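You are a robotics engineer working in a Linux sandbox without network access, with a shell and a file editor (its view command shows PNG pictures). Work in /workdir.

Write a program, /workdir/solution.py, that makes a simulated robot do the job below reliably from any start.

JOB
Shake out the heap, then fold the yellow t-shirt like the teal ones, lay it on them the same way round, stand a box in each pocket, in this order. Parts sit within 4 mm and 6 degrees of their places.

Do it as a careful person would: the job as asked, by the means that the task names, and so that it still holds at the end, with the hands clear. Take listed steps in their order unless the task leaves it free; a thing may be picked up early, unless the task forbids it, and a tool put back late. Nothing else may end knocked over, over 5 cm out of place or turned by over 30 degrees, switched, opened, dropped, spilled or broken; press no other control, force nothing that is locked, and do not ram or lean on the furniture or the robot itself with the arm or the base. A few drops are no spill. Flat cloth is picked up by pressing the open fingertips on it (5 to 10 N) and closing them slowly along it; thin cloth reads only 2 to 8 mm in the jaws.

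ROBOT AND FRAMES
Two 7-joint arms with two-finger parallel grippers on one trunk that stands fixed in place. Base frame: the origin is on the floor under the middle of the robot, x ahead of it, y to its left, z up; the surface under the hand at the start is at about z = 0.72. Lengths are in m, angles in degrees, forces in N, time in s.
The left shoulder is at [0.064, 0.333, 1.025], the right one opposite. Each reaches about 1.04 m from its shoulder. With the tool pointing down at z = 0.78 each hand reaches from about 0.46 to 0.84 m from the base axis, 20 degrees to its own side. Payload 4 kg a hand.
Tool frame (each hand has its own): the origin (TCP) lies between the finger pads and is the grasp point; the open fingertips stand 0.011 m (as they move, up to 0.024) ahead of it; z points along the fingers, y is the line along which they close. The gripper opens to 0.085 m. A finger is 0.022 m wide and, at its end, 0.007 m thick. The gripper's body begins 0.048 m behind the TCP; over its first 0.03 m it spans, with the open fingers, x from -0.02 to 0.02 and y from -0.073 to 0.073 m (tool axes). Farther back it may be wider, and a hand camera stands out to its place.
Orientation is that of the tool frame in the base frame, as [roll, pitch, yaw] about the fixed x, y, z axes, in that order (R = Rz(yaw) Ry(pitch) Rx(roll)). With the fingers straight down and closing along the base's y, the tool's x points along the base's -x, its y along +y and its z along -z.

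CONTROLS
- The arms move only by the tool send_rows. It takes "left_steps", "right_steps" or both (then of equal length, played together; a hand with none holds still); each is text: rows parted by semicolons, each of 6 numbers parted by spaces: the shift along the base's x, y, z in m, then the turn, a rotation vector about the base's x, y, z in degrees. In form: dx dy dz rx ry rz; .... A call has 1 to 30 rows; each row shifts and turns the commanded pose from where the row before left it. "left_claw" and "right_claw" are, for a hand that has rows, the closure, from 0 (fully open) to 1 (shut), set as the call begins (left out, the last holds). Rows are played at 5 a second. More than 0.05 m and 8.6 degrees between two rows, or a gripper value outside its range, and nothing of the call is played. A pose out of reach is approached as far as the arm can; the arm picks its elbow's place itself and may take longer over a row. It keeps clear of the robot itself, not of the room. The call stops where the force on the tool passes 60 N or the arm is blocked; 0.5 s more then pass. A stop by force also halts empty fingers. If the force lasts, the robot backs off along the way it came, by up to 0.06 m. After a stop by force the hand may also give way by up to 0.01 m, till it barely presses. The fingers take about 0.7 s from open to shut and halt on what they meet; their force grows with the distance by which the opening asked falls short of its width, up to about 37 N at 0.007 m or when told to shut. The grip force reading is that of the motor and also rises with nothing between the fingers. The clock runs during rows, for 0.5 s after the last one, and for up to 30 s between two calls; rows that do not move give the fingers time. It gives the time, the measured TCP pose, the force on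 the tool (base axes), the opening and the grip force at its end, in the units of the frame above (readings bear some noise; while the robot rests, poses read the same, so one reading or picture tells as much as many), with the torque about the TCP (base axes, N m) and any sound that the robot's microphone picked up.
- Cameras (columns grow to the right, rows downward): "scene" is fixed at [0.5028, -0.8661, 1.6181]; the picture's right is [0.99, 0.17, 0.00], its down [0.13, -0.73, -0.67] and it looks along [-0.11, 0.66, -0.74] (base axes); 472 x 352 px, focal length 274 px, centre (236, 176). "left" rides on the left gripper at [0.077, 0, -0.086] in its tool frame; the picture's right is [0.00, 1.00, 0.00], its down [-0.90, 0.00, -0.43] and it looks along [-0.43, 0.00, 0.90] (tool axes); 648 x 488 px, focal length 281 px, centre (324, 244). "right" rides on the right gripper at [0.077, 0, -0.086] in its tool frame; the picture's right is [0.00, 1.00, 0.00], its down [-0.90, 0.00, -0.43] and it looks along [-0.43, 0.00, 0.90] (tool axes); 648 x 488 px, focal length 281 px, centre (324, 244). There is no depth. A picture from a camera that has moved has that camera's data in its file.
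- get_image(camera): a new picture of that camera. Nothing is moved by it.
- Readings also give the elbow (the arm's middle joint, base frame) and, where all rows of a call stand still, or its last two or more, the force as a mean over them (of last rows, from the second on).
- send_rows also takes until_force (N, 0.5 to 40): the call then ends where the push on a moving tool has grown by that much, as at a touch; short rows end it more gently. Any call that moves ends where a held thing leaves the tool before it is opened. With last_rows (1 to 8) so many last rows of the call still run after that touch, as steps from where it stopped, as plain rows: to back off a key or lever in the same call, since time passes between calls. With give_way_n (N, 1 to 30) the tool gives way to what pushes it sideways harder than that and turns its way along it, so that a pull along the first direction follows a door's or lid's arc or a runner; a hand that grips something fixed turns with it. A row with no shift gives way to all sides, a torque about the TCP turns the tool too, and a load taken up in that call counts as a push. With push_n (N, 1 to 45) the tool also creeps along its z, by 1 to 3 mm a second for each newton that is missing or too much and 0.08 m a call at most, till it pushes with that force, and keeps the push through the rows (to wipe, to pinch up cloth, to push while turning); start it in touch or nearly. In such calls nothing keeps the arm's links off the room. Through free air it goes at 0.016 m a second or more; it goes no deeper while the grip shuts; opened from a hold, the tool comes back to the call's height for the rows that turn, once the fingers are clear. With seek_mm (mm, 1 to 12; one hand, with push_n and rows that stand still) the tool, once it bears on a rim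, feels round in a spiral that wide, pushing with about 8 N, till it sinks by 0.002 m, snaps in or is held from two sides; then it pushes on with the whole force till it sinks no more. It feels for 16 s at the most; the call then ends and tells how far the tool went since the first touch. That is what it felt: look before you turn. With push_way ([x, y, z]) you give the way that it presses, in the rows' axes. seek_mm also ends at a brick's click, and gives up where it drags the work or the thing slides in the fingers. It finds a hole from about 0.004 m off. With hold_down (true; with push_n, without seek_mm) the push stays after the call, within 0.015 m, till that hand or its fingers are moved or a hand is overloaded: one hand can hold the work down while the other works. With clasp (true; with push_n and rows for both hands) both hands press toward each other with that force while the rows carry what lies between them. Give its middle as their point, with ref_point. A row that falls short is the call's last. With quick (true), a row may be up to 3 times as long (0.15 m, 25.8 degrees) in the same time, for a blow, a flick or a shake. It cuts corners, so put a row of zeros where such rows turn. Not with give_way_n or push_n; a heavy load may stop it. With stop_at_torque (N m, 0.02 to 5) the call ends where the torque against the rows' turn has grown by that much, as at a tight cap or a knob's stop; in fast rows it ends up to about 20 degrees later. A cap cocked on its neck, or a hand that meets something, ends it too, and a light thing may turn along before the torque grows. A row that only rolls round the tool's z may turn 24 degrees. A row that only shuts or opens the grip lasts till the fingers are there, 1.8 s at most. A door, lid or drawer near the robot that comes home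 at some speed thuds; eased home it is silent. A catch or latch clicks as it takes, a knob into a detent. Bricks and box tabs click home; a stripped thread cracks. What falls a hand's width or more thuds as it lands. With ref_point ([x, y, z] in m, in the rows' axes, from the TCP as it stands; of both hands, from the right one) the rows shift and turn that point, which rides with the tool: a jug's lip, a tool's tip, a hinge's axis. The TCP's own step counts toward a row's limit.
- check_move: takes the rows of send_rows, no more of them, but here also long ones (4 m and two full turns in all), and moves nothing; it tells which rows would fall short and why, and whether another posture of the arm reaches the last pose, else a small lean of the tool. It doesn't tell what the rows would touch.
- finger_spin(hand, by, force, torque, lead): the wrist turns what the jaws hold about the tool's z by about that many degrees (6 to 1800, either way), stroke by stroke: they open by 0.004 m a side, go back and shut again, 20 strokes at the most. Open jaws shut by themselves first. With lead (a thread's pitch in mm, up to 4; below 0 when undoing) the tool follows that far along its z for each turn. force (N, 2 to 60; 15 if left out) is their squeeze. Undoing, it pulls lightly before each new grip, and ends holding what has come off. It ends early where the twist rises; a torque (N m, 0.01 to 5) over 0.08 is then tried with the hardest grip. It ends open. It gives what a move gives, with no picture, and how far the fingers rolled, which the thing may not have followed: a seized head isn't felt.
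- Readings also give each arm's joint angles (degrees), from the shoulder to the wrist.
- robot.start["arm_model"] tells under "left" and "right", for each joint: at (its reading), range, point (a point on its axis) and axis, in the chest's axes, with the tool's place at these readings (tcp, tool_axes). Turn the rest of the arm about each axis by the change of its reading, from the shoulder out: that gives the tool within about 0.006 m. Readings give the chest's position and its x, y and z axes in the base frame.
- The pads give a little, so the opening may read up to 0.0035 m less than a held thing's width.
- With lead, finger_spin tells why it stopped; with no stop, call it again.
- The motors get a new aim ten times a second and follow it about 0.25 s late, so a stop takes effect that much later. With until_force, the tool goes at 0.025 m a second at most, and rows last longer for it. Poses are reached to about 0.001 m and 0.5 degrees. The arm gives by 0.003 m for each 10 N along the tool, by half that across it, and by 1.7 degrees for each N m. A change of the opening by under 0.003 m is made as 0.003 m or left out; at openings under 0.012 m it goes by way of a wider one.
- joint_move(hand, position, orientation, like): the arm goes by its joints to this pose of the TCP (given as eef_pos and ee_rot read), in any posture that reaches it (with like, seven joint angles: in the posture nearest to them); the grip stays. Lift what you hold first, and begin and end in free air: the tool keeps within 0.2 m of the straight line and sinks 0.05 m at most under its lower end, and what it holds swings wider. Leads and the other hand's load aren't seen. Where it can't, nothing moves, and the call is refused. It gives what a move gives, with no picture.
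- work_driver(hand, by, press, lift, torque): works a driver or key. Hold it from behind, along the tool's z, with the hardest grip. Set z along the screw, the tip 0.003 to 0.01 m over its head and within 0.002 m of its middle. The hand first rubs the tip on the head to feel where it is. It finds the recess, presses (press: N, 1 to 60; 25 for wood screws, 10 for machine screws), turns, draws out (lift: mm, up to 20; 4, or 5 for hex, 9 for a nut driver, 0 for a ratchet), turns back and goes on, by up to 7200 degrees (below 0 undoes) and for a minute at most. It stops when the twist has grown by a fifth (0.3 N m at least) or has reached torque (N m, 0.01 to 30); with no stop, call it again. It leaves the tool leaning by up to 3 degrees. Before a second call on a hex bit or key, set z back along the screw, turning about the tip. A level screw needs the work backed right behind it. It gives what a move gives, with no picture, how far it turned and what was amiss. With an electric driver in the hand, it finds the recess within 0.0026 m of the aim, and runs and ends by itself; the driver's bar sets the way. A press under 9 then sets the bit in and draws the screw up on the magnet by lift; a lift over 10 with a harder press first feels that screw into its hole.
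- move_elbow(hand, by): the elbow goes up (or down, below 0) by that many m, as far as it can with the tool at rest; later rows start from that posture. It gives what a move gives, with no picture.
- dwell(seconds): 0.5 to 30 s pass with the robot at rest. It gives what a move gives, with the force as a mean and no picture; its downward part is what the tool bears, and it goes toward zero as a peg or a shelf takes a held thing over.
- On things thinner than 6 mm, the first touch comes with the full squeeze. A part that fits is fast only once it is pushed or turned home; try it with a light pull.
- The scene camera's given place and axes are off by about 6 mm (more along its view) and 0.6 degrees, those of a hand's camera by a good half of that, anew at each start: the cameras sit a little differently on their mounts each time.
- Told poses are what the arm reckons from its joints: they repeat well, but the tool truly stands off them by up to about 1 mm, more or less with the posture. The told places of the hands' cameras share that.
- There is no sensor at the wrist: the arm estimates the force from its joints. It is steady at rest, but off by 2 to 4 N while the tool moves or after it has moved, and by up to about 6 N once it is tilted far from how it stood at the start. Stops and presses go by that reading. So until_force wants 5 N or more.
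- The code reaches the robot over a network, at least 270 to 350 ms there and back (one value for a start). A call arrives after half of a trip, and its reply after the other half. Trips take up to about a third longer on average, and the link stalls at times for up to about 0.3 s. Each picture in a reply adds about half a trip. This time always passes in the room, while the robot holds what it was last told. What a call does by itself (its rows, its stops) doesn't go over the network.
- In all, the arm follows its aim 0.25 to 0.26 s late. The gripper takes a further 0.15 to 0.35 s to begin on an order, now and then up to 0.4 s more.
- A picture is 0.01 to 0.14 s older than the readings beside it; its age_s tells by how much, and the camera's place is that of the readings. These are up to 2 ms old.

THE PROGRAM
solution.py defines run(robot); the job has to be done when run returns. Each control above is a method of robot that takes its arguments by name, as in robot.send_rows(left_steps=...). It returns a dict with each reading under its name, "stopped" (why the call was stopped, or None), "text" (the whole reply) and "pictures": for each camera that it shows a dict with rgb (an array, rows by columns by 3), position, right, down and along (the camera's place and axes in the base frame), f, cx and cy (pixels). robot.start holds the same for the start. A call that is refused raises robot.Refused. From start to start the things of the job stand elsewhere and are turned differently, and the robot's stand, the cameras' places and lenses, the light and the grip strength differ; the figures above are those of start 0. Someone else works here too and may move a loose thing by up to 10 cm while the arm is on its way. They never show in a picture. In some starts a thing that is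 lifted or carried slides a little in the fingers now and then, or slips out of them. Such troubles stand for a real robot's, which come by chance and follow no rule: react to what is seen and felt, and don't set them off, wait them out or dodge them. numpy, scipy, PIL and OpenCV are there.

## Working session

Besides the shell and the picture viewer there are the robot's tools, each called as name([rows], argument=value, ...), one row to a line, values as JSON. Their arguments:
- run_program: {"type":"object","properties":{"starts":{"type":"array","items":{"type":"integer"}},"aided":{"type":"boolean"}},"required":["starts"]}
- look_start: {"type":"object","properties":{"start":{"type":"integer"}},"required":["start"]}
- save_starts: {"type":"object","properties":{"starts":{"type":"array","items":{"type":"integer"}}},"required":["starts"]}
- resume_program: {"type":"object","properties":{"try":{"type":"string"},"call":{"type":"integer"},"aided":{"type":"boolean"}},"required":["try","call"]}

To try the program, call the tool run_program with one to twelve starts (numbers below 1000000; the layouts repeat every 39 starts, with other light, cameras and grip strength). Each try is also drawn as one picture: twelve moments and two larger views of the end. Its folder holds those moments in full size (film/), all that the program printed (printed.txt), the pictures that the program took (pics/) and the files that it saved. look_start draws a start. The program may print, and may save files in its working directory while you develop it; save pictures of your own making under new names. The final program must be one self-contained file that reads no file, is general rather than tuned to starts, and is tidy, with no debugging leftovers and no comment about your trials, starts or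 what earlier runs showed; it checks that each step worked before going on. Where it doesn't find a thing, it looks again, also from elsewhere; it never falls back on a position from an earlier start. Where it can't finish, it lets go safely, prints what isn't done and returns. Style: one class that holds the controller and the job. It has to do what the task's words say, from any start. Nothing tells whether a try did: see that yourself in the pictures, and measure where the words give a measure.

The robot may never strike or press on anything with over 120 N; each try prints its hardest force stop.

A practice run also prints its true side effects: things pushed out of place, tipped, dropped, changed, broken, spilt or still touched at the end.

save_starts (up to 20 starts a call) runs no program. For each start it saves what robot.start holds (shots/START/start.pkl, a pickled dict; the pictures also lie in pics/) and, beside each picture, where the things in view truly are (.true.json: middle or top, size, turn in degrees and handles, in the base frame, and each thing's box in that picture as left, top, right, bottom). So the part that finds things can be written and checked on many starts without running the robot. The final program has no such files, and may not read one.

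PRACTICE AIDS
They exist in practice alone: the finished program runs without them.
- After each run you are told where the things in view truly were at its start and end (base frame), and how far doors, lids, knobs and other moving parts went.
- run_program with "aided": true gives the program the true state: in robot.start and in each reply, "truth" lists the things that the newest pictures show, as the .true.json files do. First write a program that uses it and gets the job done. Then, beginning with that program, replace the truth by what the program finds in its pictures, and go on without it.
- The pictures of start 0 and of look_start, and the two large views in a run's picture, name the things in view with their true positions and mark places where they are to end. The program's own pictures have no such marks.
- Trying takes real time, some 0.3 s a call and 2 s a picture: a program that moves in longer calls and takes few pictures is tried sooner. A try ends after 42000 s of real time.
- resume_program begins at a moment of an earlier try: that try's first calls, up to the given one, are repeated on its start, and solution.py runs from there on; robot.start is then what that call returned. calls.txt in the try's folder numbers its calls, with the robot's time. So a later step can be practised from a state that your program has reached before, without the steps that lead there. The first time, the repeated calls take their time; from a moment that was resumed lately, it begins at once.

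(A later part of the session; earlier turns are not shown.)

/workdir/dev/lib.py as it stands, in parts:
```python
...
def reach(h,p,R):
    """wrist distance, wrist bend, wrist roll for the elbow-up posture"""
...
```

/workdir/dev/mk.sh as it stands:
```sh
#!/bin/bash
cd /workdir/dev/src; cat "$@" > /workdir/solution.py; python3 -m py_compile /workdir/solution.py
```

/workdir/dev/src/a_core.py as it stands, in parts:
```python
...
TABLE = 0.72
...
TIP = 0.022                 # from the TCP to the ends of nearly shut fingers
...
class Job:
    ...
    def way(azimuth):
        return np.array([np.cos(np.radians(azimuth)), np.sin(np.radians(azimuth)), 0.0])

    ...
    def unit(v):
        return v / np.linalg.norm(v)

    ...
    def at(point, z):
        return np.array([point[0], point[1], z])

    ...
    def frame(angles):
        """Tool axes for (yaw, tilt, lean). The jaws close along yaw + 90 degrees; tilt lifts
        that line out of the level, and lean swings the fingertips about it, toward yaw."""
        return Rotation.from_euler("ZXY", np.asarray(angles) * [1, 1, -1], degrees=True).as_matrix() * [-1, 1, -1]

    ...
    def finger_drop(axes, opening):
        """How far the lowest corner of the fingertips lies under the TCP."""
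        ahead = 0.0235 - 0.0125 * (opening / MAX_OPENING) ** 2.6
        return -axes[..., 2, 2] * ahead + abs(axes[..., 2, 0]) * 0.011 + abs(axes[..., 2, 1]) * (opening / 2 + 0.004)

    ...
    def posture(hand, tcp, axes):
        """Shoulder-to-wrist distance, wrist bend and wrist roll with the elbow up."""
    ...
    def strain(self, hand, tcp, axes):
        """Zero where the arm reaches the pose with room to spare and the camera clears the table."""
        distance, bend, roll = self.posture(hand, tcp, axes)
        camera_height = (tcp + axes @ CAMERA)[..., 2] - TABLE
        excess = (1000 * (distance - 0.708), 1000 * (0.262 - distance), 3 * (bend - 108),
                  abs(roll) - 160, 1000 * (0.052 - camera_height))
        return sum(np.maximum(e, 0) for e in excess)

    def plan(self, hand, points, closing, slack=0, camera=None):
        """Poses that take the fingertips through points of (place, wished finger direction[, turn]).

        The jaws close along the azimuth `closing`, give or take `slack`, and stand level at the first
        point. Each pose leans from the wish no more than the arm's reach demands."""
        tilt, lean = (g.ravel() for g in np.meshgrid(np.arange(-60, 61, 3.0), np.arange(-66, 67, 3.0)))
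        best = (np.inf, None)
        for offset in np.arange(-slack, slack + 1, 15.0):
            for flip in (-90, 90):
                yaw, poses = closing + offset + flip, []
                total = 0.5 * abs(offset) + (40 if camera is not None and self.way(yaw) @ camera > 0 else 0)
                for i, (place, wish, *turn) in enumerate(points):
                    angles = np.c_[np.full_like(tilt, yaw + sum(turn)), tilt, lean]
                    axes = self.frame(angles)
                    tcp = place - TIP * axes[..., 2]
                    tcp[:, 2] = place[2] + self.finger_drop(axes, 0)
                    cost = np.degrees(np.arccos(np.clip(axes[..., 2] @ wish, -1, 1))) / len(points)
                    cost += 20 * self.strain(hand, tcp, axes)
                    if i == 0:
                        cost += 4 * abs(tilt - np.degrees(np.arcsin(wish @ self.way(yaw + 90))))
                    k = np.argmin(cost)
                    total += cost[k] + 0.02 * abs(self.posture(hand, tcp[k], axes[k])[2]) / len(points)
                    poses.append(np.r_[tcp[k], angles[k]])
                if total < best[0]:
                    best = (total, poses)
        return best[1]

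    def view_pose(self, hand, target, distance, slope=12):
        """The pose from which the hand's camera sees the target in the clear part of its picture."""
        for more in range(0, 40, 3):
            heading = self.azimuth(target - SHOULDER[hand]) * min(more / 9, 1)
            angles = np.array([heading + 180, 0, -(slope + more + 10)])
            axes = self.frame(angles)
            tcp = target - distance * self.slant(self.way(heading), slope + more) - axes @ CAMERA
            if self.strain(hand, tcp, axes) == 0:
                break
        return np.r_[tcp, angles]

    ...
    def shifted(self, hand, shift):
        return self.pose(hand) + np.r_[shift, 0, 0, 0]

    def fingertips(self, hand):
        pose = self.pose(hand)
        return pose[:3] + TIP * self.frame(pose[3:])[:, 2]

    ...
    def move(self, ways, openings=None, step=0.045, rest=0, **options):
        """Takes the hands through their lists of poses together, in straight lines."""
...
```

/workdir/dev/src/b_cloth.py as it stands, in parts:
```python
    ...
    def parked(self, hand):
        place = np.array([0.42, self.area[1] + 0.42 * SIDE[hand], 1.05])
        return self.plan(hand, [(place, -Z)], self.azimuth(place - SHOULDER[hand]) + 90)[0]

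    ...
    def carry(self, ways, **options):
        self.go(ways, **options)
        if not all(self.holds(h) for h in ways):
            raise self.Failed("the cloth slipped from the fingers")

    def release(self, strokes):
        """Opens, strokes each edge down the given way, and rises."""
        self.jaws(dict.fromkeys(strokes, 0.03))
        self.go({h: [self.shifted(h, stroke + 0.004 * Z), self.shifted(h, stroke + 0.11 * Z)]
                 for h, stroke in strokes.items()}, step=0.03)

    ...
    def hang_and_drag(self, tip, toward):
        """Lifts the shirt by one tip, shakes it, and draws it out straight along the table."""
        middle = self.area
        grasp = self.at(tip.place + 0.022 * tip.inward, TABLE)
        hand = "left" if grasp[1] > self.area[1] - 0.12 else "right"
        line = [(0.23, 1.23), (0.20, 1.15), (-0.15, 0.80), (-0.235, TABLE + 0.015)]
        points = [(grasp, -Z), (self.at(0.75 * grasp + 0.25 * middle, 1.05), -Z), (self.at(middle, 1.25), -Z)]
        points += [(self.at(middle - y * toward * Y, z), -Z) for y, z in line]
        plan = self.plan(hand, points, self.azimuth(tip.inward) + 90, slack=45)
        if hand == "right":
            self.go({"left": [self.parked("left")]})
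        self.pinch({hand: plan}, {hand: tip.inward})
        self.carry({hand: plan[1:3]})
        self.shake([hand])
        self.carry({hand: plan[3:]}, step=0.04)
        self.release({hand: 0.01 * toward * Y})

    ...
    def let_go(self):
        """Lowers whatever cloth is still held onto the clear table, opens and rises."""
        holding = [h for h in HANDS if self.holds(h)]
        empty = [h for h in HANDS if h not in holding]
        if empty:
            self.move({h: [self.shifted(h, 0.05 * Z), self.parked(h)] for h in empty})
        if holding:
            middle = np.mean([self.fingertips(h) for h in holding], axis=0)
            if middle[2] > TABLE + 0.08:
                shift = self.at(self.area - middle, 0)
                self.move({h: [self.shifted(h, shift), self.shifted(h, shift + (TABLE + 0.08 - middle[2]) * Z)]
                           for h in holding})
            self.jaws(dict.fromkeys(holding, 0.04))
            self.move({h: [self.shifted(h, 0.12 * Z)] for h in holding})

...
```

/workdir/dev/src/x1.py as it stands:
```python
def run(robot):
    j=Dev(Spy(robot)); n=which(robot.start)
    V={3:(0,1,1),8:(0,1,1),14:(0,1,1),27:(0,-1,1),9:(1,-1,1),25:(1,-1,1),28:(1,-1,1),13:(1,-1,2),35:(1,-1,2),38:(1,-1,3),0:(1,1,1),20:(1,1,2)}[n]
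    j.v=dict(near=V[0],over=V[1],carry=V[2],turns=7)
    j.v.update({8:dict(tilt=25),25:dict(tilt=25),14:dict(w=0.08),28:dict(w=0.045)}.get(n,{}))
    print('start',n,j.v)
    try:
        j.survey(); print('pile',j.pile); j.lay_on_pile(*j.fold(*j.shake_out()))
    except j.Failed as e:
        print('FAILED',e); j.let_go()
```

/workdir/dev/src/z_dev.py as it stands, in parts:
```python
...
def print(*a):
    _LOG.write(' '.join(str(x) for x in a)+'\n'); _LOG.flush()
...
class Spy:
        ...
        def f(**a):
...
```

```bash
m=mod('a_core.py','b_cloth.py','z_dev.py'); m.print=lambda *a:None
seen=set()
for n in range(39):
    t=tray(n); key=tuple(t[:2].round(2))
    if key in seen: continue
    seen.add(key)
    for near,over,carry in ((0,1,1),(1,-1,1),(1,-1,2)):
        f=Fake(n); J=m.Dev(m.Spy(f)); f.J=J; J.v=dict(near=near,over=over,carry=carry); J.picture=lambda c:None
        J.pile_in=lambda *a:NS(centre=np.array([t[0]+0.057,t[1],0.766])); t0=time.time()
        J.survey(); y=[k for k in things(n) if k['name'].startswith('yellow')][0]; tip=np.array(y['own_corners'][2]); A=J.area
        def look(tag): f.tag='look'; J.go({'left':[J.view_pose('left',A,0.58)],'right':[J.parked('right')]}); f.tag=tag
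        J.go({'left':[J.view_pose('left',J.at(y['centre'],0.72),0.58)],'right':[J.parked('right')]}); f.tag='drag'
        J.hang_and_drag(NS(place=tip,inward=J.unit(J.at(np.array(y['centre'])-tip,0))),-1 if near else 1); look('tips')
        J.lay_by_tips(NS(place=A+[0,0.25,0],inward=-m.Y),NS(place=A-[0,0.25,0],inward=m.Y)); look('hem')
        J.lay_by_hem(shape(J,[(0,0),(1,0),(1,1)],np.array([J.front+0.06,A[1],0.72]),m.X)[1],near)
        up=-m.X if near else m.X; o=A-0.22*up
        sh,fr=shape(J,[(-.16,0),(.16,0),(.16,.26),(.2,.27),(.2,.35),(.05,.44),(-.05,.44),(-.2,.35),(-.2,.27),(-.16,.26)],o,up)
        for sd in(1,-1): look('side%d'%sd); J.fold_side(sh,fr,sd,0.086)
        sh,fr=shape(J,[(-.09,0),(.09,0),(.09,.42),(.05,.44),(-.05,.44),(-.09,.42)],o,up); look('half'); J.fold_half(sh,fr,over)
        a=0 if over>0 else 0.21
        sh,fr=shape(J,[(-.09,a),(.09,a),(.09,a+.23),(-.09,a+.23)],o,up); look('carry'); J.lay_on_pile(sh,fr,over)
        B={}
        for b in f.bad: B.setdefault(b[:2],b[2:])
        print(n,key[0],key[1],(near,over,carry),'rows',f.rows,'cpu %.1f'%(time.time()-t0),B)
E
python3 t2.py 2>&1 | cut -c1-330
```

```text
0 0.46 -0.33 (0, 1, 1) rows 511 cpu 2.2 {('drag', 'left'): ([0.48, 0.11, 1.36], 0.745, 132, -51), ('tips', 'right'): ([0.69, -0.12, 0.79], 0.728, 97, 107), ('hem', 'left'): ([0.3, 0.25, 0.76], 0.236, 1, 122), ('hem', 'right'): ([0.29, -0.03, 0.81], 0.347, 22, -172), ('side-1', 'right'): ([0.62, 0.15, 0.87], 0.73, 92, 47), ('half
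0 0.46 -0.33 (1, -1, 1) rows 507 cpu 2.2 {('drag', 'left'): ([0.48, 0.11, 1.36], 0.745, 132, -51), ('tips', 'right'): ([0.69, -0.12, 0.79], 0.728, 97, 107), ('hem', 'left'): ([0.76, 0.25, 0.76], 0.735, 98, -96), ('hem', 'right'): ([0.76, -0.03, 0.76], 0.73, 80, 110), ('side1', 'right'): ([0.71, 0.11, 0.84], 0.729, 80, 45), ('hal
0 0.46 -0.33 (1, -1, 2) rows 520 cpu 2.2 {('drag', 'left'): ([0.48, 0.11, 1.36], 0.745, 132, -51), ('tips', 'right'): ([0.69, -0.12, 0.79], 0.728, 97, 107), ('hem', 'left'): ([0.76, 0.25, 0.76], 0.735, 98, -96), ('hem', 'right'): ([0.76, -0.03, 0.76], 0.73, 80, 110), ('side1', 'right'): ([0.71, 0.11, 0.84], 0.729, 80, 45), ('hal
1 0.56 -0.28 (0, 1, 1) rows 526 cpu 2.2 {('drag', 'left'): ([0.55, 0.16, 1.36], 0.746, 126, -41), ('tips', 'left'): ([0.79, 0.39, 0.76], 0.729, 84, -85), ('tips', 'right'): ([0.78, -0.07, 0.76], 0.734, 82, 109), ('hem', 'left'): ([0.36, 0.3, 0.76], 0.236, 11, 90), ('side-1', 'right'): ([0.68, 0.19, 0.87], 0.729, 76, 54), ('half'
1 0.56 -0.28 (1, -1, 1) rows 524 cpu 2.2 {('drag', 'left'): ([0.55, 0.16, 1.36], 0.746, 126, -41), ('tips', 'left'): ([0.79, 0.39, 0.76], 0.729, 84, -85), ('tips', 'right'): ([0.78, -0.07, 0.76], 0.734, 82, 109), ('hem', 'left'): ([0.82, 0.3, 0.79], 0.729, 81, -92), ('hem', 'right'): ([0.82, 0.01, 0.76], 0.733, 69, 109), ('half'
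1 0.56 -0.28 (1, -1, 2) rows 540 cpu 2.3 {('drag', 'left'): ([0.55, 0.16, 1.36], 0.746, 126, -41), ('tips', 'left'): ([0.79, 0.39, 0.76], 0.729, 84, -85), ('tips', 'right'): ([0.78, -0.07, 0.76], 0.734, 82, 109), ('hem', 'left'): ([0.82, 0.3, 0.79], 0.729, 81, -92), ('hem', 'right'): ([0.82, 0.01, 0.76], 0.733, 69, 109), ('half'
2 0.46 -0.08 (0, 1, 1) rows 534 cpu 2.4 {('drag', 'left'): ([0.48, 0.36, 1.36], 0.728, 129, -15), ('tips', 'left'): ([0.69, 0.59, 0.76], 0.736, 102, -69), ('tips', 'right'): ([0.69, 0.12, 0.76], 0.73, 77, 118), ('look', 'right'): ([0.67, 0.11, 0.88], 0.738, 95, 115), ('side-1', 'right'): ([0.61, 0.38, 0.85], 0.728, 52, 76)}
2 0.46 -0.08 (1, -1, 1) rows 526 cpu 2.4 {('drag', 'left'): ([0.48, 0.36, 1.36], 0.728, 129, -15), ('tips', 'left'): ([0.69, 0.59, 0.76], 0.736, 102, -69), ('tips', 'right'): ([0.69, 0.12, 0.76], 0.73, 77, 118), ('look', 'right'): ([0.67, 0.11, 0.88], 0.738, 95, 115), ('hem', 'left'): ([0.76, 0.5, 0.76], 0.733, 91, -76), ('hem',
2 0.46 -0.08 (1, -1, 2) rows 543 cpu 2.4 {('drag', 'left'): ([0.48, 0.36, 1.36], 0.728, 129, -15), ('tips', 'left'): ([0.69, 0.59, 0.76], 0.736, 102, -69), ('tips', 'right'): ([0.69, 0.12, 0.76], 0.73, 77, 118), ('look', 'right'): ([0.67, 0.11, 0.88], 0.738, 95, 115), ('hem', 'left'): ([0.76, 0.5, 0.76], 0.733, 91, -76), ('hem',
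3 0.51 -0.28 (0, 1, 1) rows 520 cpu 2.4 {('drag', 'left'): ([0.5, 0.16, 1.36], 0.743, 131, -48), ('tips', 'left'): ([0.74, 0.39, 0.76], 0.73, 94, -85), ('tips', 'right'): ([0.74, -0.07, 0.76], 0.73, 86, 107), ('hem', 'right'): ([0.31, 0.02, 0.84], 0.384, 26, -174), ('side-1', 'right'): ([0.64, 0.19, 0.79], 0.729, 77, 53), ('half
3 0.51 -0.28 (1, -1, 1) rows 570 cpu 2.4 {('drag', 'left'): ([0.5, 0.16, 1.36], 0.743, 131, -48), ('tips', 'left'): ([0.74, 0.39, 0.76], 0.73, 94, -85), ('tips', 'right'): ([0.74, -0.07, 0.76], 0.73, 86, 107), ('hem', 'left'): ([0.78, 0.3, 0.76], 0.737, 95, -92), ('hem', 'right'): ([0.78, 0.02, 0.76], 0.732, 74, 112), ('side1', 
3 0.51 -0.28 (1, -1, 2) rows 583 cpu 2.4 {('drag', 'left'): ([0.5, 0.16, 1.36], 0.743, 131, -48), ('tips', 'left'): ([0.74, 0.39, 0.76], 0.73, 94, -85), ('tips', 'right'): ([0.74, -0.07, 0.76], 0.73, 86, 107), ('hem', 'left'): ([0.78, 0.3, 0.76], 0.737, 95, -92), ('hem', 'right'): ([0.78, 0.02, 0.76], 0.732, 74, 112), ('side1', 
4 0.51 -0.23 (0, 1, 1) rows 528 cpu 2.4 {('drag', 'left'): ([0.51, 0.21, 1.35], 0.742, 134, -52), ('tips', 'left'): ([0.74, 0.44, 0.76], 0.736, 100, -81), ('tips', 'right'): ([0.74, -0.02, 0.76], 0.731, 83, 111), ('look', 'right'): ([0.72, -0.04, 0.88], 0.728, 92, 105), ('hem', 'right'): ([0.31, 0.07, 0.87], 0.429, 34, -173), ('
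4 0.51 -0.23 (1, -1, 1) rows 576 cpu 2.5 {('drag', 'left'): ([0.51, 0.21, 1.35], 0.742, 134, -52), ('tips', 'left'): ([0.74, 0.44, 0.76], 0.736, 100, -81), ('tips', 'right'): ([0.74, -0.02, 0.76], 0.731, 83, 111), ('look', 'right'): ([0.72, -0.04, 0.88], 0.728, 92, 105), ('hem', 'left'): ([0.78, 0.35, 0.76], 0.737, 95, -88), ('h
4 0.51 -0.23 (1, -1, 2) rows 593 cpu 2.7 {('drag', 'left'): ([0.51, 0.21, 1.35], 0.742, 134, -52), ('tips', 'left'): ([0.74, 0.44, 0.76], 0.736, 100, -81), ('tips', 'right'): ([0.74, -0.02, 0.76], 0.731, 83, 111), ('look', 'right'): ([0.72, -0.04, 0.88], 0.728, 92, 105), ('hem', 'left'): ([0.78, 0.35, 0.76], 0.737, 95, -88), ('h
6 0.41 -0.38 (0, 1, 1) rows 507 cpu 2.6 {('drag', 'left'): ([0.43, 0.06, 1.35], 0.742, 134, -79), ('hem', 'left'): ([0.3, 0.2, 0.77], 0.276, 14, -173), ('hem', 'right'): ([0.3, -0.08, 0.77], 0.314, 12, -175), ('side-1', 'right'): ([0.57, 0.1, 0.87], 0.73, 104, 45), ('half', 'right'): ([0.38, -0.0, 0.87], 0.359, 14, 173), ('look'
6 0.41 -0.38 (1, -1, 1) rows 502 cpu 2.4 {('drag', 'left'): ([0.43, 0.06, 1.35], 0.742, 134, -79), ('hem', 'left'): ([0.71, 0.2, 0.79], 0.729, 98, -100), ('hem', 'right'): ([0.71, -0.08, 0.76], 0.731, 92, 107), ('side1', 'right'): ([0.66, 0.06, 0.87], 0.731, 95, 40), ('half', 'left'): ([0.31, 0.12, 0.84], 0.264, 10, 174), ('half
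6 0.41 -0.38 (1, -1, 2) rows 514 cpu 2.6 {('drag', 'left'): ([0.43, 0.06, 1.35], 0.742, 134, -79), ('hem', 'left'): ([0.71, 0.2, 0.79], 0.729, 98, -100), ('hem', 'right'): ([0.71, -0.08, 0.76], 0.731, 92, 107), ('side1', 'right'): ([0.66, 0.06, 0.87], 0.731, 95, 40), ('half', 'left'): ([0.31, 0.12, 0.84], 0.264, 10, 174), ('half
7 0.46 -0.38 (0, 1, 1) rows 510 cpu 2.6 {('drag', 'left'): ([0.48, 0.06, 1.36], 0.749, 129, -54), ('tips', 'right'): ([0.69, -0.17, 0.76], 0.73, 99, 102), ('hem', 'left'): ([0.29, 0.2, 0.76], 0.238, 13, 118), ('hem', 'right'): ([0.29, -0.08, 0.84], 0.314, 22, -179), ('side-1', 'right'): ([0.62, 0.1, 0.85], 0.729, 96, 45), ('half
7 0.46 -0.38 (1, -1, 1) rows 507 cpu 2.6 {('drag', 'left'): ([0.48, 0.06, 1.36], 0.749, 129, -54), ('tips', 'right'): ([0.69, -0.17, 0.76], 0.73, 99, 102), ('hem', 'left'): ([0.76, 0.2, 0.76], 0.737, 97, -98), ('hem', 'right'): ([0.76, -0.08, 0.76], 0.735, 90, 108), ('look', 'left'): ([0.73, 0.19, 0.89], 0.733, 104, -94), ('look
7 0.46 -0.38 (1, -1, 2) rows 520 cpu 2.6 {('drag', 'left'): ([0.48, 0.06, 1.36], 0.749, 129, -54), ('tips', 'right'): ([0.69, -0.17, 0.76], 0.73, 99, 102), ('hem', 'left'): ([0.76, 0.2, 0.76], 0.737, 97, -98), ('hem', 'right'): ([0.76, -0.08, 0.76], 0.735, 90, 108), ('look', 'left'): ([0.73, 0.19, 0.89], 0.733, 104, -94), ('look
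8 0.46 -0.28 (0, 1, 1) rows 572 cpu 2.5 {('drag', 'left'): ([0.48, 0.16, 1.36], 0.739, 134, -38), ('tips', 'right'): ([0.69, -0.07, 0.79], 0.729, 94, 111), ('hem', 'left'): ([0.3, 0.3, 0.76], 0.241, 2, -97), ('hem', 'right'): ([0.29, 0.02, 0.84], 0.391, 31, -172), ('side-1', 'right'): ([0.62, 0.19, 0.79], 0.728, 80, 55), ('half'
8 0.46 -0.28 (1, -1, 1) rows 572 cpu 2.5 {('drag', 'left'): ([0.48, 0.16, 1.36], 0.739, 134, -38), ('tips', 'right'): ([0.69, -0.07, 0.79], 0.729, 94, 111), ('hem', 'left'): ([0.76, 0.3, 0.76], 0.732, 92, -92), ('hem', 'right'): ([0.75, 0.02, 0.79], 0.729, 77, 113), ('half', 'right'): ([0.41, 0.1, 0.88], 0.462, 25, 176), ('half'
8 0.46 -0.28 (1, -1, 2) rows 584 cpu 2.6 {('drag', 'left'): ([0.48, 0.16, 1.36], 0.739, 134, -38), ('tips', 'right'): ([0.69, -0.07, 0.79], 0.729, 94, 111), ('hem', 'left'): ([0.76, 0.3, 0.76], 0.732, 92, -92), ('hem', 'right'): ([0.75, 0.02, 0.79], 0.729, 77, 113), ('half', 'right'): ([0.41, 0.1, 0.88], 0.462, 25, 176), ('half'
11 0.61 -0.23 (0, 1, 1) rows 525 cpu 2.5 {('drag', 'left'): ([0.59, 0.21, 1.36], 0.746, 121, -40), ('tips', 'left'): ([0.83, 0.44, 0.76], 0.732, 78, -81), ('tips', 'right'): ([0.83, -0.03, 0.76], 0.733, 69, 106), ('look', 'right'): ([0.8, -0.04, 0.88], 0.729, 77, 99), ('half', 'left'): ([0.42, 0.27, 0.77], 0.236, 31, 82), ('carr
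11 0.61 -0.23 (1, -1, 1) rows 527 cpu 2.5 {('drag', 'left'): ([0.59, 0.21, 1.36], 0.746, 121, -40), ('tips', 'left'): ([0.83, 0.44, 0.76], 0.732, 78, -81), ('tips', 'right'): ([0.83, -0.03, 0.76], 0.733, 69, 106), ('look', 'right'): ([0.8, -0.04, 0.88], 0.729, 77, 99), ('hem', 'left'): ([0.87, 0.35, 0.81], 0.73, 73, -88), ('hem'
11 0.61 -0.23 (1, -1, 2) rows 543 cpu 2.5 {('drag', 'left'): ([0.59, 0.21, 1.36], 0.746, 121, -40), ('tips', 'left'): ([0.83, 0.44, 0.76], 0.732, 78, -81), ('tips', 'right'): ([0.83, -0.03, 0.76], 0.733, 69, 106), ('look', 'right'): ([0.8, -0.04, 0.88], 0.729, 77, 99), ('hem', 'left'): ([0.87, 0.35, 0.81], 0.73, 73, -88), ('hem'
13 0.46 -0.23 (0, 1, 1) rows 581 cpu 2.5 {('drag', 'left'): ([0.48, 0.21, 1.35], 0.734, 133, -63), ('tips', 'left'): ([0.69, 0.44, 0.87], 0.732, 110, -80), ('tips', 'right'): ([0.69, -0.02, 0.76], 0.732, 93, 112), ('look', 'right'): ([0.67, -0.04, 0.88], 0.731, 101, 106), ('hem', 'right'): ([0.35, 0.07, 0.77], 0.455, 28, 175), (
13 0.46 -0.23 (1, -1, 1) rows 576 cpu 2.5 {('drag', 'left'): ([0.48, 0.21, 1.35], 0.734, 133, -63), ('tips', 'left'): ([0.69, 0.44, 0.87], 0.732, 110, -80), ('tips', 'right'): ([0.69, -0.02, 0.76], 0.732, 93, 112), ('look', 'right'): ([0.67, -0.04, 0.88], 0.731, 101, 106), ('hem', 'left'): ([0.76, 0.35, 0.76], 0.731, 92, -88), (
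13 0.46 -0.23 (1, -1, 2) rows 589 cpu 2.5 {('drag', 'left'): ([0.48, 0.21, 1.35], 0.734, 133, -63), ('tips', 'left'): ([0.69, 0.44, 0.87], 0.732, 110, -80), ('tips', 'right'): ([0.69, -0.02, 0.76], 0.732, 93, 112), ('look', 'right'): ([0.67, -0.04, 0.88], 0.731, 101, 106), ('hem', 'left'): ([0.76, 0.35, 0.76], 0.731, 92, -88), (
14 0.51 -0.33 (0, 1, 1) rows 513 cpu 2.5 {('drag', 'left'): ([0.5, 0.11, 1.35], 0.748, 129, -66), ('tips', 'left'): ([0.74, 0.34, 0.76], 0.728, 92, -89), ('tips', 'right'): ([0.74, -0.12, 0.76], 0.732, 91, 104), ('hem', 'left'): ([0.32, 0.25, 0.76], 0.24, 10, 132), ('hem', 'right'): ([0.31, -0.03, 0.84], 0.356, 26, -173), ('side
14 0.51 -0.33 (1, -1, 1) rows 511 cpu 2.6 {('drag', 'left'): ([0.5, 0.11, 1.35], 0.748, 129, -66), ('tips', 'left'): ([0.74, 0.34, 0.76], 0.728, 92, -89), ('tips', 'right'): ([0.74, -0.12, 0.76], 0.732, 91, 104), ('hem', 'left'): ([0.78, 0.25, 0.76], 0.737, 94, -93), ('hem', 'right'): ([0.78, -0.03, 0.76], 0.729, 75, 108), ('loo
14 0.51 -0.33 (1, -1, 2) rows 525 cpu 2.5 {('drag', 'left'): ([0.5, 0.11, 1.35], 0.748, 129, -66), ('tips', 'left'): ([0.74, 0.34, 0.76], 0.728, 92, -89), ('tips', 'right'): ([0.74, -0.12, 0.76], 0.732, 91, 104), ('hem', 'left'): ([0.78, 0.25, 0.76], 0.737, 94, -93), ('hem', 'right'): ([0.78, -0.03, 0.76], 0.729, 75, 108), ('loo
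16 0.56 -0.33 (0, 1, 1) rows 523 cpu 2.6 {('drag', 'left'): ([0.54, 0.11, 1.36], 0.749, 124, -56), ('tips', 'left'): ([0.79, 0.34, 0.79], 0.728, 86, -89), ('tips', 'right'): ([0.79, -0.12, 0.76], 0.735, 88, 105), ('hem', 'right'): ([0.36, -0.03, 0.81], 0.356, 18, -172), ('side-1', 'right'): ([0.68, 0.15, 0.85], 0.729, 81, 49), (
16 0.56 -0.33 (1, -1, 1) rows 516 cpu 2.6 {('drag', 'left'): ([0.54, 0.11, 1.36], 0.749, 124, -56), ('tips', 'left'): ([0.79, 0.34, 0.79], 0.728, 86, -89), ('tips', 'right'): ([0.79, -0.12, 0.76], 0.735, 88, 105), ('hem', 'left'): ([0.82, 0.25, 0.76], 0.731, 80, -96), ('hem', 'right'): ([0.82, -0.04, 0.76], 0.731, 70, 105), ('ha
16 0.56 -0.33 (1, -1, 2) rows 532 cpu 2.6 {('drag', 'left'): ([0.54, 0.11, 1.36], 0.749, 124, -56), ('tips', 'left'): ([0.79, 0.34, 0.79], 0.728, 86, -89), ('tips', 'right'): ([0.79, -0.12, 0.76], 0.735, 88, 105), ('hem', 'left'): ([0.82, 0.25, 0.76], 0.731, 80, -96), ('hem', 'right'): ([0.82, -0.04, 0.76], 0.731, 70, 105), ('ha
21 0.46 -0.58 (0, 1, 1) rows 517 cpu 2.6 {('drag', 'left'): ([0.48, -0.13, 1.35], 0.744, 108, -81), ('tips', 'left'): ([0.69, 0.09, 0.76], 0.73, 95, -108), ('look', 'left'): ([0.67, 0.08, 0.89], 0.734, 110, -106), ('hem', 'left'): ([0.35, 0.0, 0.77], 0.401, 21, -172), ('hem', 'right'): ([0.3, -0.28, 0.76], 0.245, 3, 102), ('side
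21 0.46 -0.58 (1, -1, 1) rows 573 cpu 2.5 {('drag', 'left'): ([0.48, -0.13, 1.35], 0.744, 108, -81), ('tips', 'left'): ([0.69, 0.09, 0.76], 0.73, 95, -108), ('look', 'left'): ([0.67, 0.08, 0.89], 0.734, 110, -106), ('hem', 'left'): ([0.75, 0.0, 0.76], 0.733, 81, -115), ('hem', 'right'): ([0.76, -0.28, 0.76], 0.733, 93, 94), ('si
21 0.46 -0.58 (1, -1, 2) rows 588 cpu 2.7 {('drag', 'left'): ([0.48, -0.13, 1.35], 0.744, 108, -81), ('tips', 'left'): ([0.69, 0.09, 0.76], 0.73, 95, -108), ('look', 'left'): ([0.67, 0.08, 0.89], 0.734, 110, -106), ('hem', 'left'): ([0.75, 0.0, 0.76], 0.733, 81, -115), ('hem', 'right'): ([0.76, -0.28, 0.76], 0.733, 93, 94), ('si
24 0.56 -0.38 (0, 1, 1) rows 523 cpu 2.6 {('drag', 'left'): ([0.54, 0.06, 1.35], 0.746, 120, -59), ('tips', 'left'): ([0.79, 0.29, 0.79], 0.73, 87, -93), ('tips', 'right'): ([0.79, -0.17, 0.76], 0.734, 88, 98), ('look', 'right'): ([0.76, -0.19, 0.88], 0.729, 94, 92), ('hem', 'left'): ([0.36, 0.2, 0.81], 0.266, 8, 173), ('hem', '
24 0.56 -0.38 (1, -1, 1) rows 517 cpu 2.5 {('drag', 'left'): ([0.54, 0.06, 1.35], 0.746, 120, -59), ('tips', 'left'): ([0.79, 0.29, 0.79], 0.73, 87, -93), ('tips', 'right'): ([0.79, -0.17, 0.76], 0.734, 88, 98), ('look', 'right'): ([0.76, -0.19, 0.88], 0.729, 94, 92), ('hem', 'left'): ([0.82, 0.2, 0.76], 0.736, 85, -98), ('hem',
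24 0.56 -0.38 (1, -1, 2) rows 532 cpu 2.7 {('drag', 'left'): ([0.54, 0.06, 1.35], 0.746, 120, -59), ('tips', 'left'): ([0.79, 0.29, 0.79], 0.73, 87, -93), ('tips', 'right'): ([0.79, -0.17, 0.76], 0.734, 88, 98), ('look', 'right'): ([0.76, -0.19, 0.88], 0.729, 94, 92), ('hem', 'left'): ([0.82, 0.2, 0.76], 0.736, 85, -98), ('hem',
26 0.51 -0.38 (0, 1, 1) rows 516 cpu 2.5 {('drag', 'left'): ([0.5, 0.06, 1.36], 0.749, 126, -43), ('tips', 'left'): ([0.74, 0.29, 0.76], 0.729, 93, -93), ('tips', 'right'): ([0.74, -0.17, 0.76], 0.729, 90, 102), ('hem', 'left'): ([0.32, 0.2, 0.76], 0.244, 11, 111), ('hem', 'right'): ([0.31, -0.08, 0.81], 0.317, 18, -174), ('side
26 0.51 -0.38 (1, -1, 1) rows 504 cpu 2.6 {('drag', 'left'): ([0.5, 0.06, 1.36], 0.749, 126, -43), ('tips', 'left'): ([0.74, 0.29, 0.76], 0.729, 93, -93), ('tips', 'right'): ([0.74, -0.17, 0.76], 0.729, 90, 102), ('hem', 'left'): ([0.78, 0.2, 0.76], 0.731, 86, -100), ('hem', 'right'): ([0.78, -0.08, 0.76], 0.735, 86, 106), ('sid
26 0.51 -0.38 (1, -1, 2) rows 518 cpu 2.7 {('drag', 'left'): ([0.5, 0.06, 1.36], 0.749, 126, -43), ('tips', 'left'): ([0.74, 0.29, 0.76], 0.729, 93, -93), ('tips', 'right'): ([0.74, -0.17, 0.76], 0.729, 90, 102), ('hem', 'left'): ([0.78, 0.2, 0.76], 0.731, 86, -100), ('hem', 'right'): ([0.78, -0.08, 0.76], 0.735, 86, 106), ('sid
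32 0.56 -0.18 (0, 1, 1) rows 526 cpu 2.6 {('drag', 'left'): ([0.55, 0.26, 1.36], 0.747, 130, -31), ('tips', 'left'): ([0.79, 0.49, 0.76], 0.737, 91, -80), ('tips', 'right'): ([0.78, 0.02, 0.76], 0.73, 70, 108), ('look', 'right'): ([0.76, 0.01, 0.88], 0.731, 83, 103), ('hem', 'left'): ([0.36, 0.4, 0.76], 0.244, 10, 87), ('side-1'
32 0.56 -0.18 (1, -1, 1) rows 524 cpu 2.6 {('drag', 'left'): ([0.55, 0.26, 1.36], 0.747, 130, -31), ('tips', 'left'): ([0.79, 0.49, 0.76], 0.737, 91, -80), ('tips', 'right'): ([0.78, 0.02, 0.76], 0.73, 70, 108), ('look', 'right'): ([0.76, 0.01, 0.88], 0.731, 83, 103), ('hem', 'left'): ([0.82, 0.4, 0.76], 0.73, 79, -84), ('hem', 
32 0.56 -0.18 (1, -1, 2) rows 540 cpu 2.6 {('drag', 'left'): ([0.55, 0.26, 1.36], 0.747, 130, -31), ('tips', 'left'): ([0.79, 0.49, 0.76], 0.737, 91, -80), ('tips', 'right'): ([0.78, 0.02, 0.76], 0.73, 70, 108), ('look', 'right'): ([0.76, 0.01, 0.88], 0.731, 83, 103), ('hem', 'left'): ([0.82, 0.4, 0.76], 0.73, 79, -84), ('hem', 
```

```bash
cd /workdir/dev; python3 - <<'E'
import re
s=open('src/a_core.py').read()
a=s.index('    def plan('); b=s.index('    def view_pose')
s=s[:a]+'''    def fit(self, hand, place, wish, yaw, level=False):
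        """The pose with the fingertips at place that leans from the wished finger direction no more than
        the arm's reach demands, and its cost. With level, the jaws keep the wish's own tilt if they can."""
        tilt, lean = (g.ravel() for g in np.meshgrid(np.arange(-60, 61, 3.0), np.arange(-66, 67, 3.0)))
        angles = np.c_[np.full_like(tilt, yaw), tilt, lean]
        axes = self.frame(angles)
        tcp = place - TIP * axes[..., 2]
        tcp[:, 2] = place[2] + self.finger_drop(axes, 0)
        cost = np.degrees(np.arccos(np.clip(axes[..., 2] @ self.unit(wish), -1, 1))) + 100 * self.strain(hand, tcp, axes)
        if level:
            cost += 30 * abs(tilt - 3 * round(np.degrees(np.arcsin(self.unit(wish) @ self.way(yaw + 90))) / 3))
        k = np.argmin(cost)
        return np.r_[tcp[k], angles[k]], cost[k] + 0.05 * abs(self.posture(hand, tcp[k], axes[k])[2])

    def plan(self, hand, points, closing, slack=0, camera=None):
        """Poses that take the fingertips through points of (place, wished finger direction[, turn]).
        The jaws close along the azimuth `closing`, give or take `slack`; `camera` is its better side."""
        options = []
        for offset in np.arange(-slack, slack + 1, 15.0):
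            for yaw in (closing + offset - 90, closing + offset + 90):
                poses, costs = zip(*(self.fit(hand, place, wish, yaw + sum(turn), level=i == 0)
                                     for i, (place, wish, *turn) in enumerate(points)))
                wrong_side = camera is not None and self.way(yaw) @ camera > 0
                options.append((np.mean(costs) + 0.5 * abs(offset) + 40 * wrong_side, list(poses)))
        return min(options, key=lambda option: option[0])[1]

'''+s[b:]
s=s.replace('''    def fingertips(self''','''    def eased(self, hand, shift):
        """The shifted pose, leaning a little where the arm would otherwise run out of reach."""
        pose = self.shifted(hand, shift)
        axes = self.frame(pose[3:])
        if self.strain(hand, pose[:3], axes) < 8:
            return pose
        place = self.at(pose[:3] + TIP * axes[:, 2], pose[2] - self.finger_drop(axes, 0))
        return self.fit(hand, place, axes[:, 2], pose[3])[0]

    def fingertips(self''')
open('src/a_core.py','w').write(s)
s=open('src/b_cloth.py').read()
s=s.replace('[self.shifted(h, stroke + 0.004 * Z), self.shifted(h, stroke + 0.11 * Z)]','[self.eased(h, stroke + 0.004 * Z), self.eased(h, stroke + 0.11 * Z)]')
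s=s.replace('(self.at(middle, 1.25), -Z)]','(self.at(middle - 0.04 * X, 1.33), -Z)]')
s=s.replace('''        self.carry({hand: plan[1:3]})
''','''        self.carry({hand: [plan[1], plan[2] + np.r_[0.04, 0, -0.08, 0, 0, 0]]})
''')
s=s.replace('''self.move({h: [self.shifted(h, 0.05 * Z), self.parked(h)]''','''self.move({h: [self.eased(h, 0.05 * Z), self.parked(h)]''')
s=s.replace('''self.move({h: [self.shifted(h, shift), self.shifted(h, shift + (TABLE + 0.08 - middle[2]) * Z)]''','''self.move({h: [self.eased(h, shift), self.eased(h, shift + (TABLE + 0.08 - middle[2]) * Z)]''')
s=s.replace('self.move({h: [self.shifted(h, 0.12 * Z)] for h in holding})','self.move({h: [self.eased(h, 0.12 * Z)] for h in holding})')
open('src/b_cloth.py','w').write(s)
s=open('t2.py').read()
s=s[:s.index('        B={}')]+'''        for b in f.bad:
            if b[3]>0.728 or b[3]<0.245 or b[4]>118: ALL.setdefault(b[:2],{}).setdefault((n,near,carry),b[2:])
for k,v in ALL.items(): print(k,len(v),list(v.items())[:2])
'''
s=s.replace('seen=set()','seen=set(); ALL={}')
open('t2.py','w').write(s)
E
python3 t2.py 2>&1 | cut -c1-230; ./mk.sh a_core.py b_cloth.py z_dev.py x1.py
```

```text
('carry', 'right') 42 [((0, 0, 1), ([0.38, -0.33, 0.94], 0.215, 0, 24)), ((0, 1, 1), ([0.38, -0.33, 0.94], 0.215, 0, 24))]
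```

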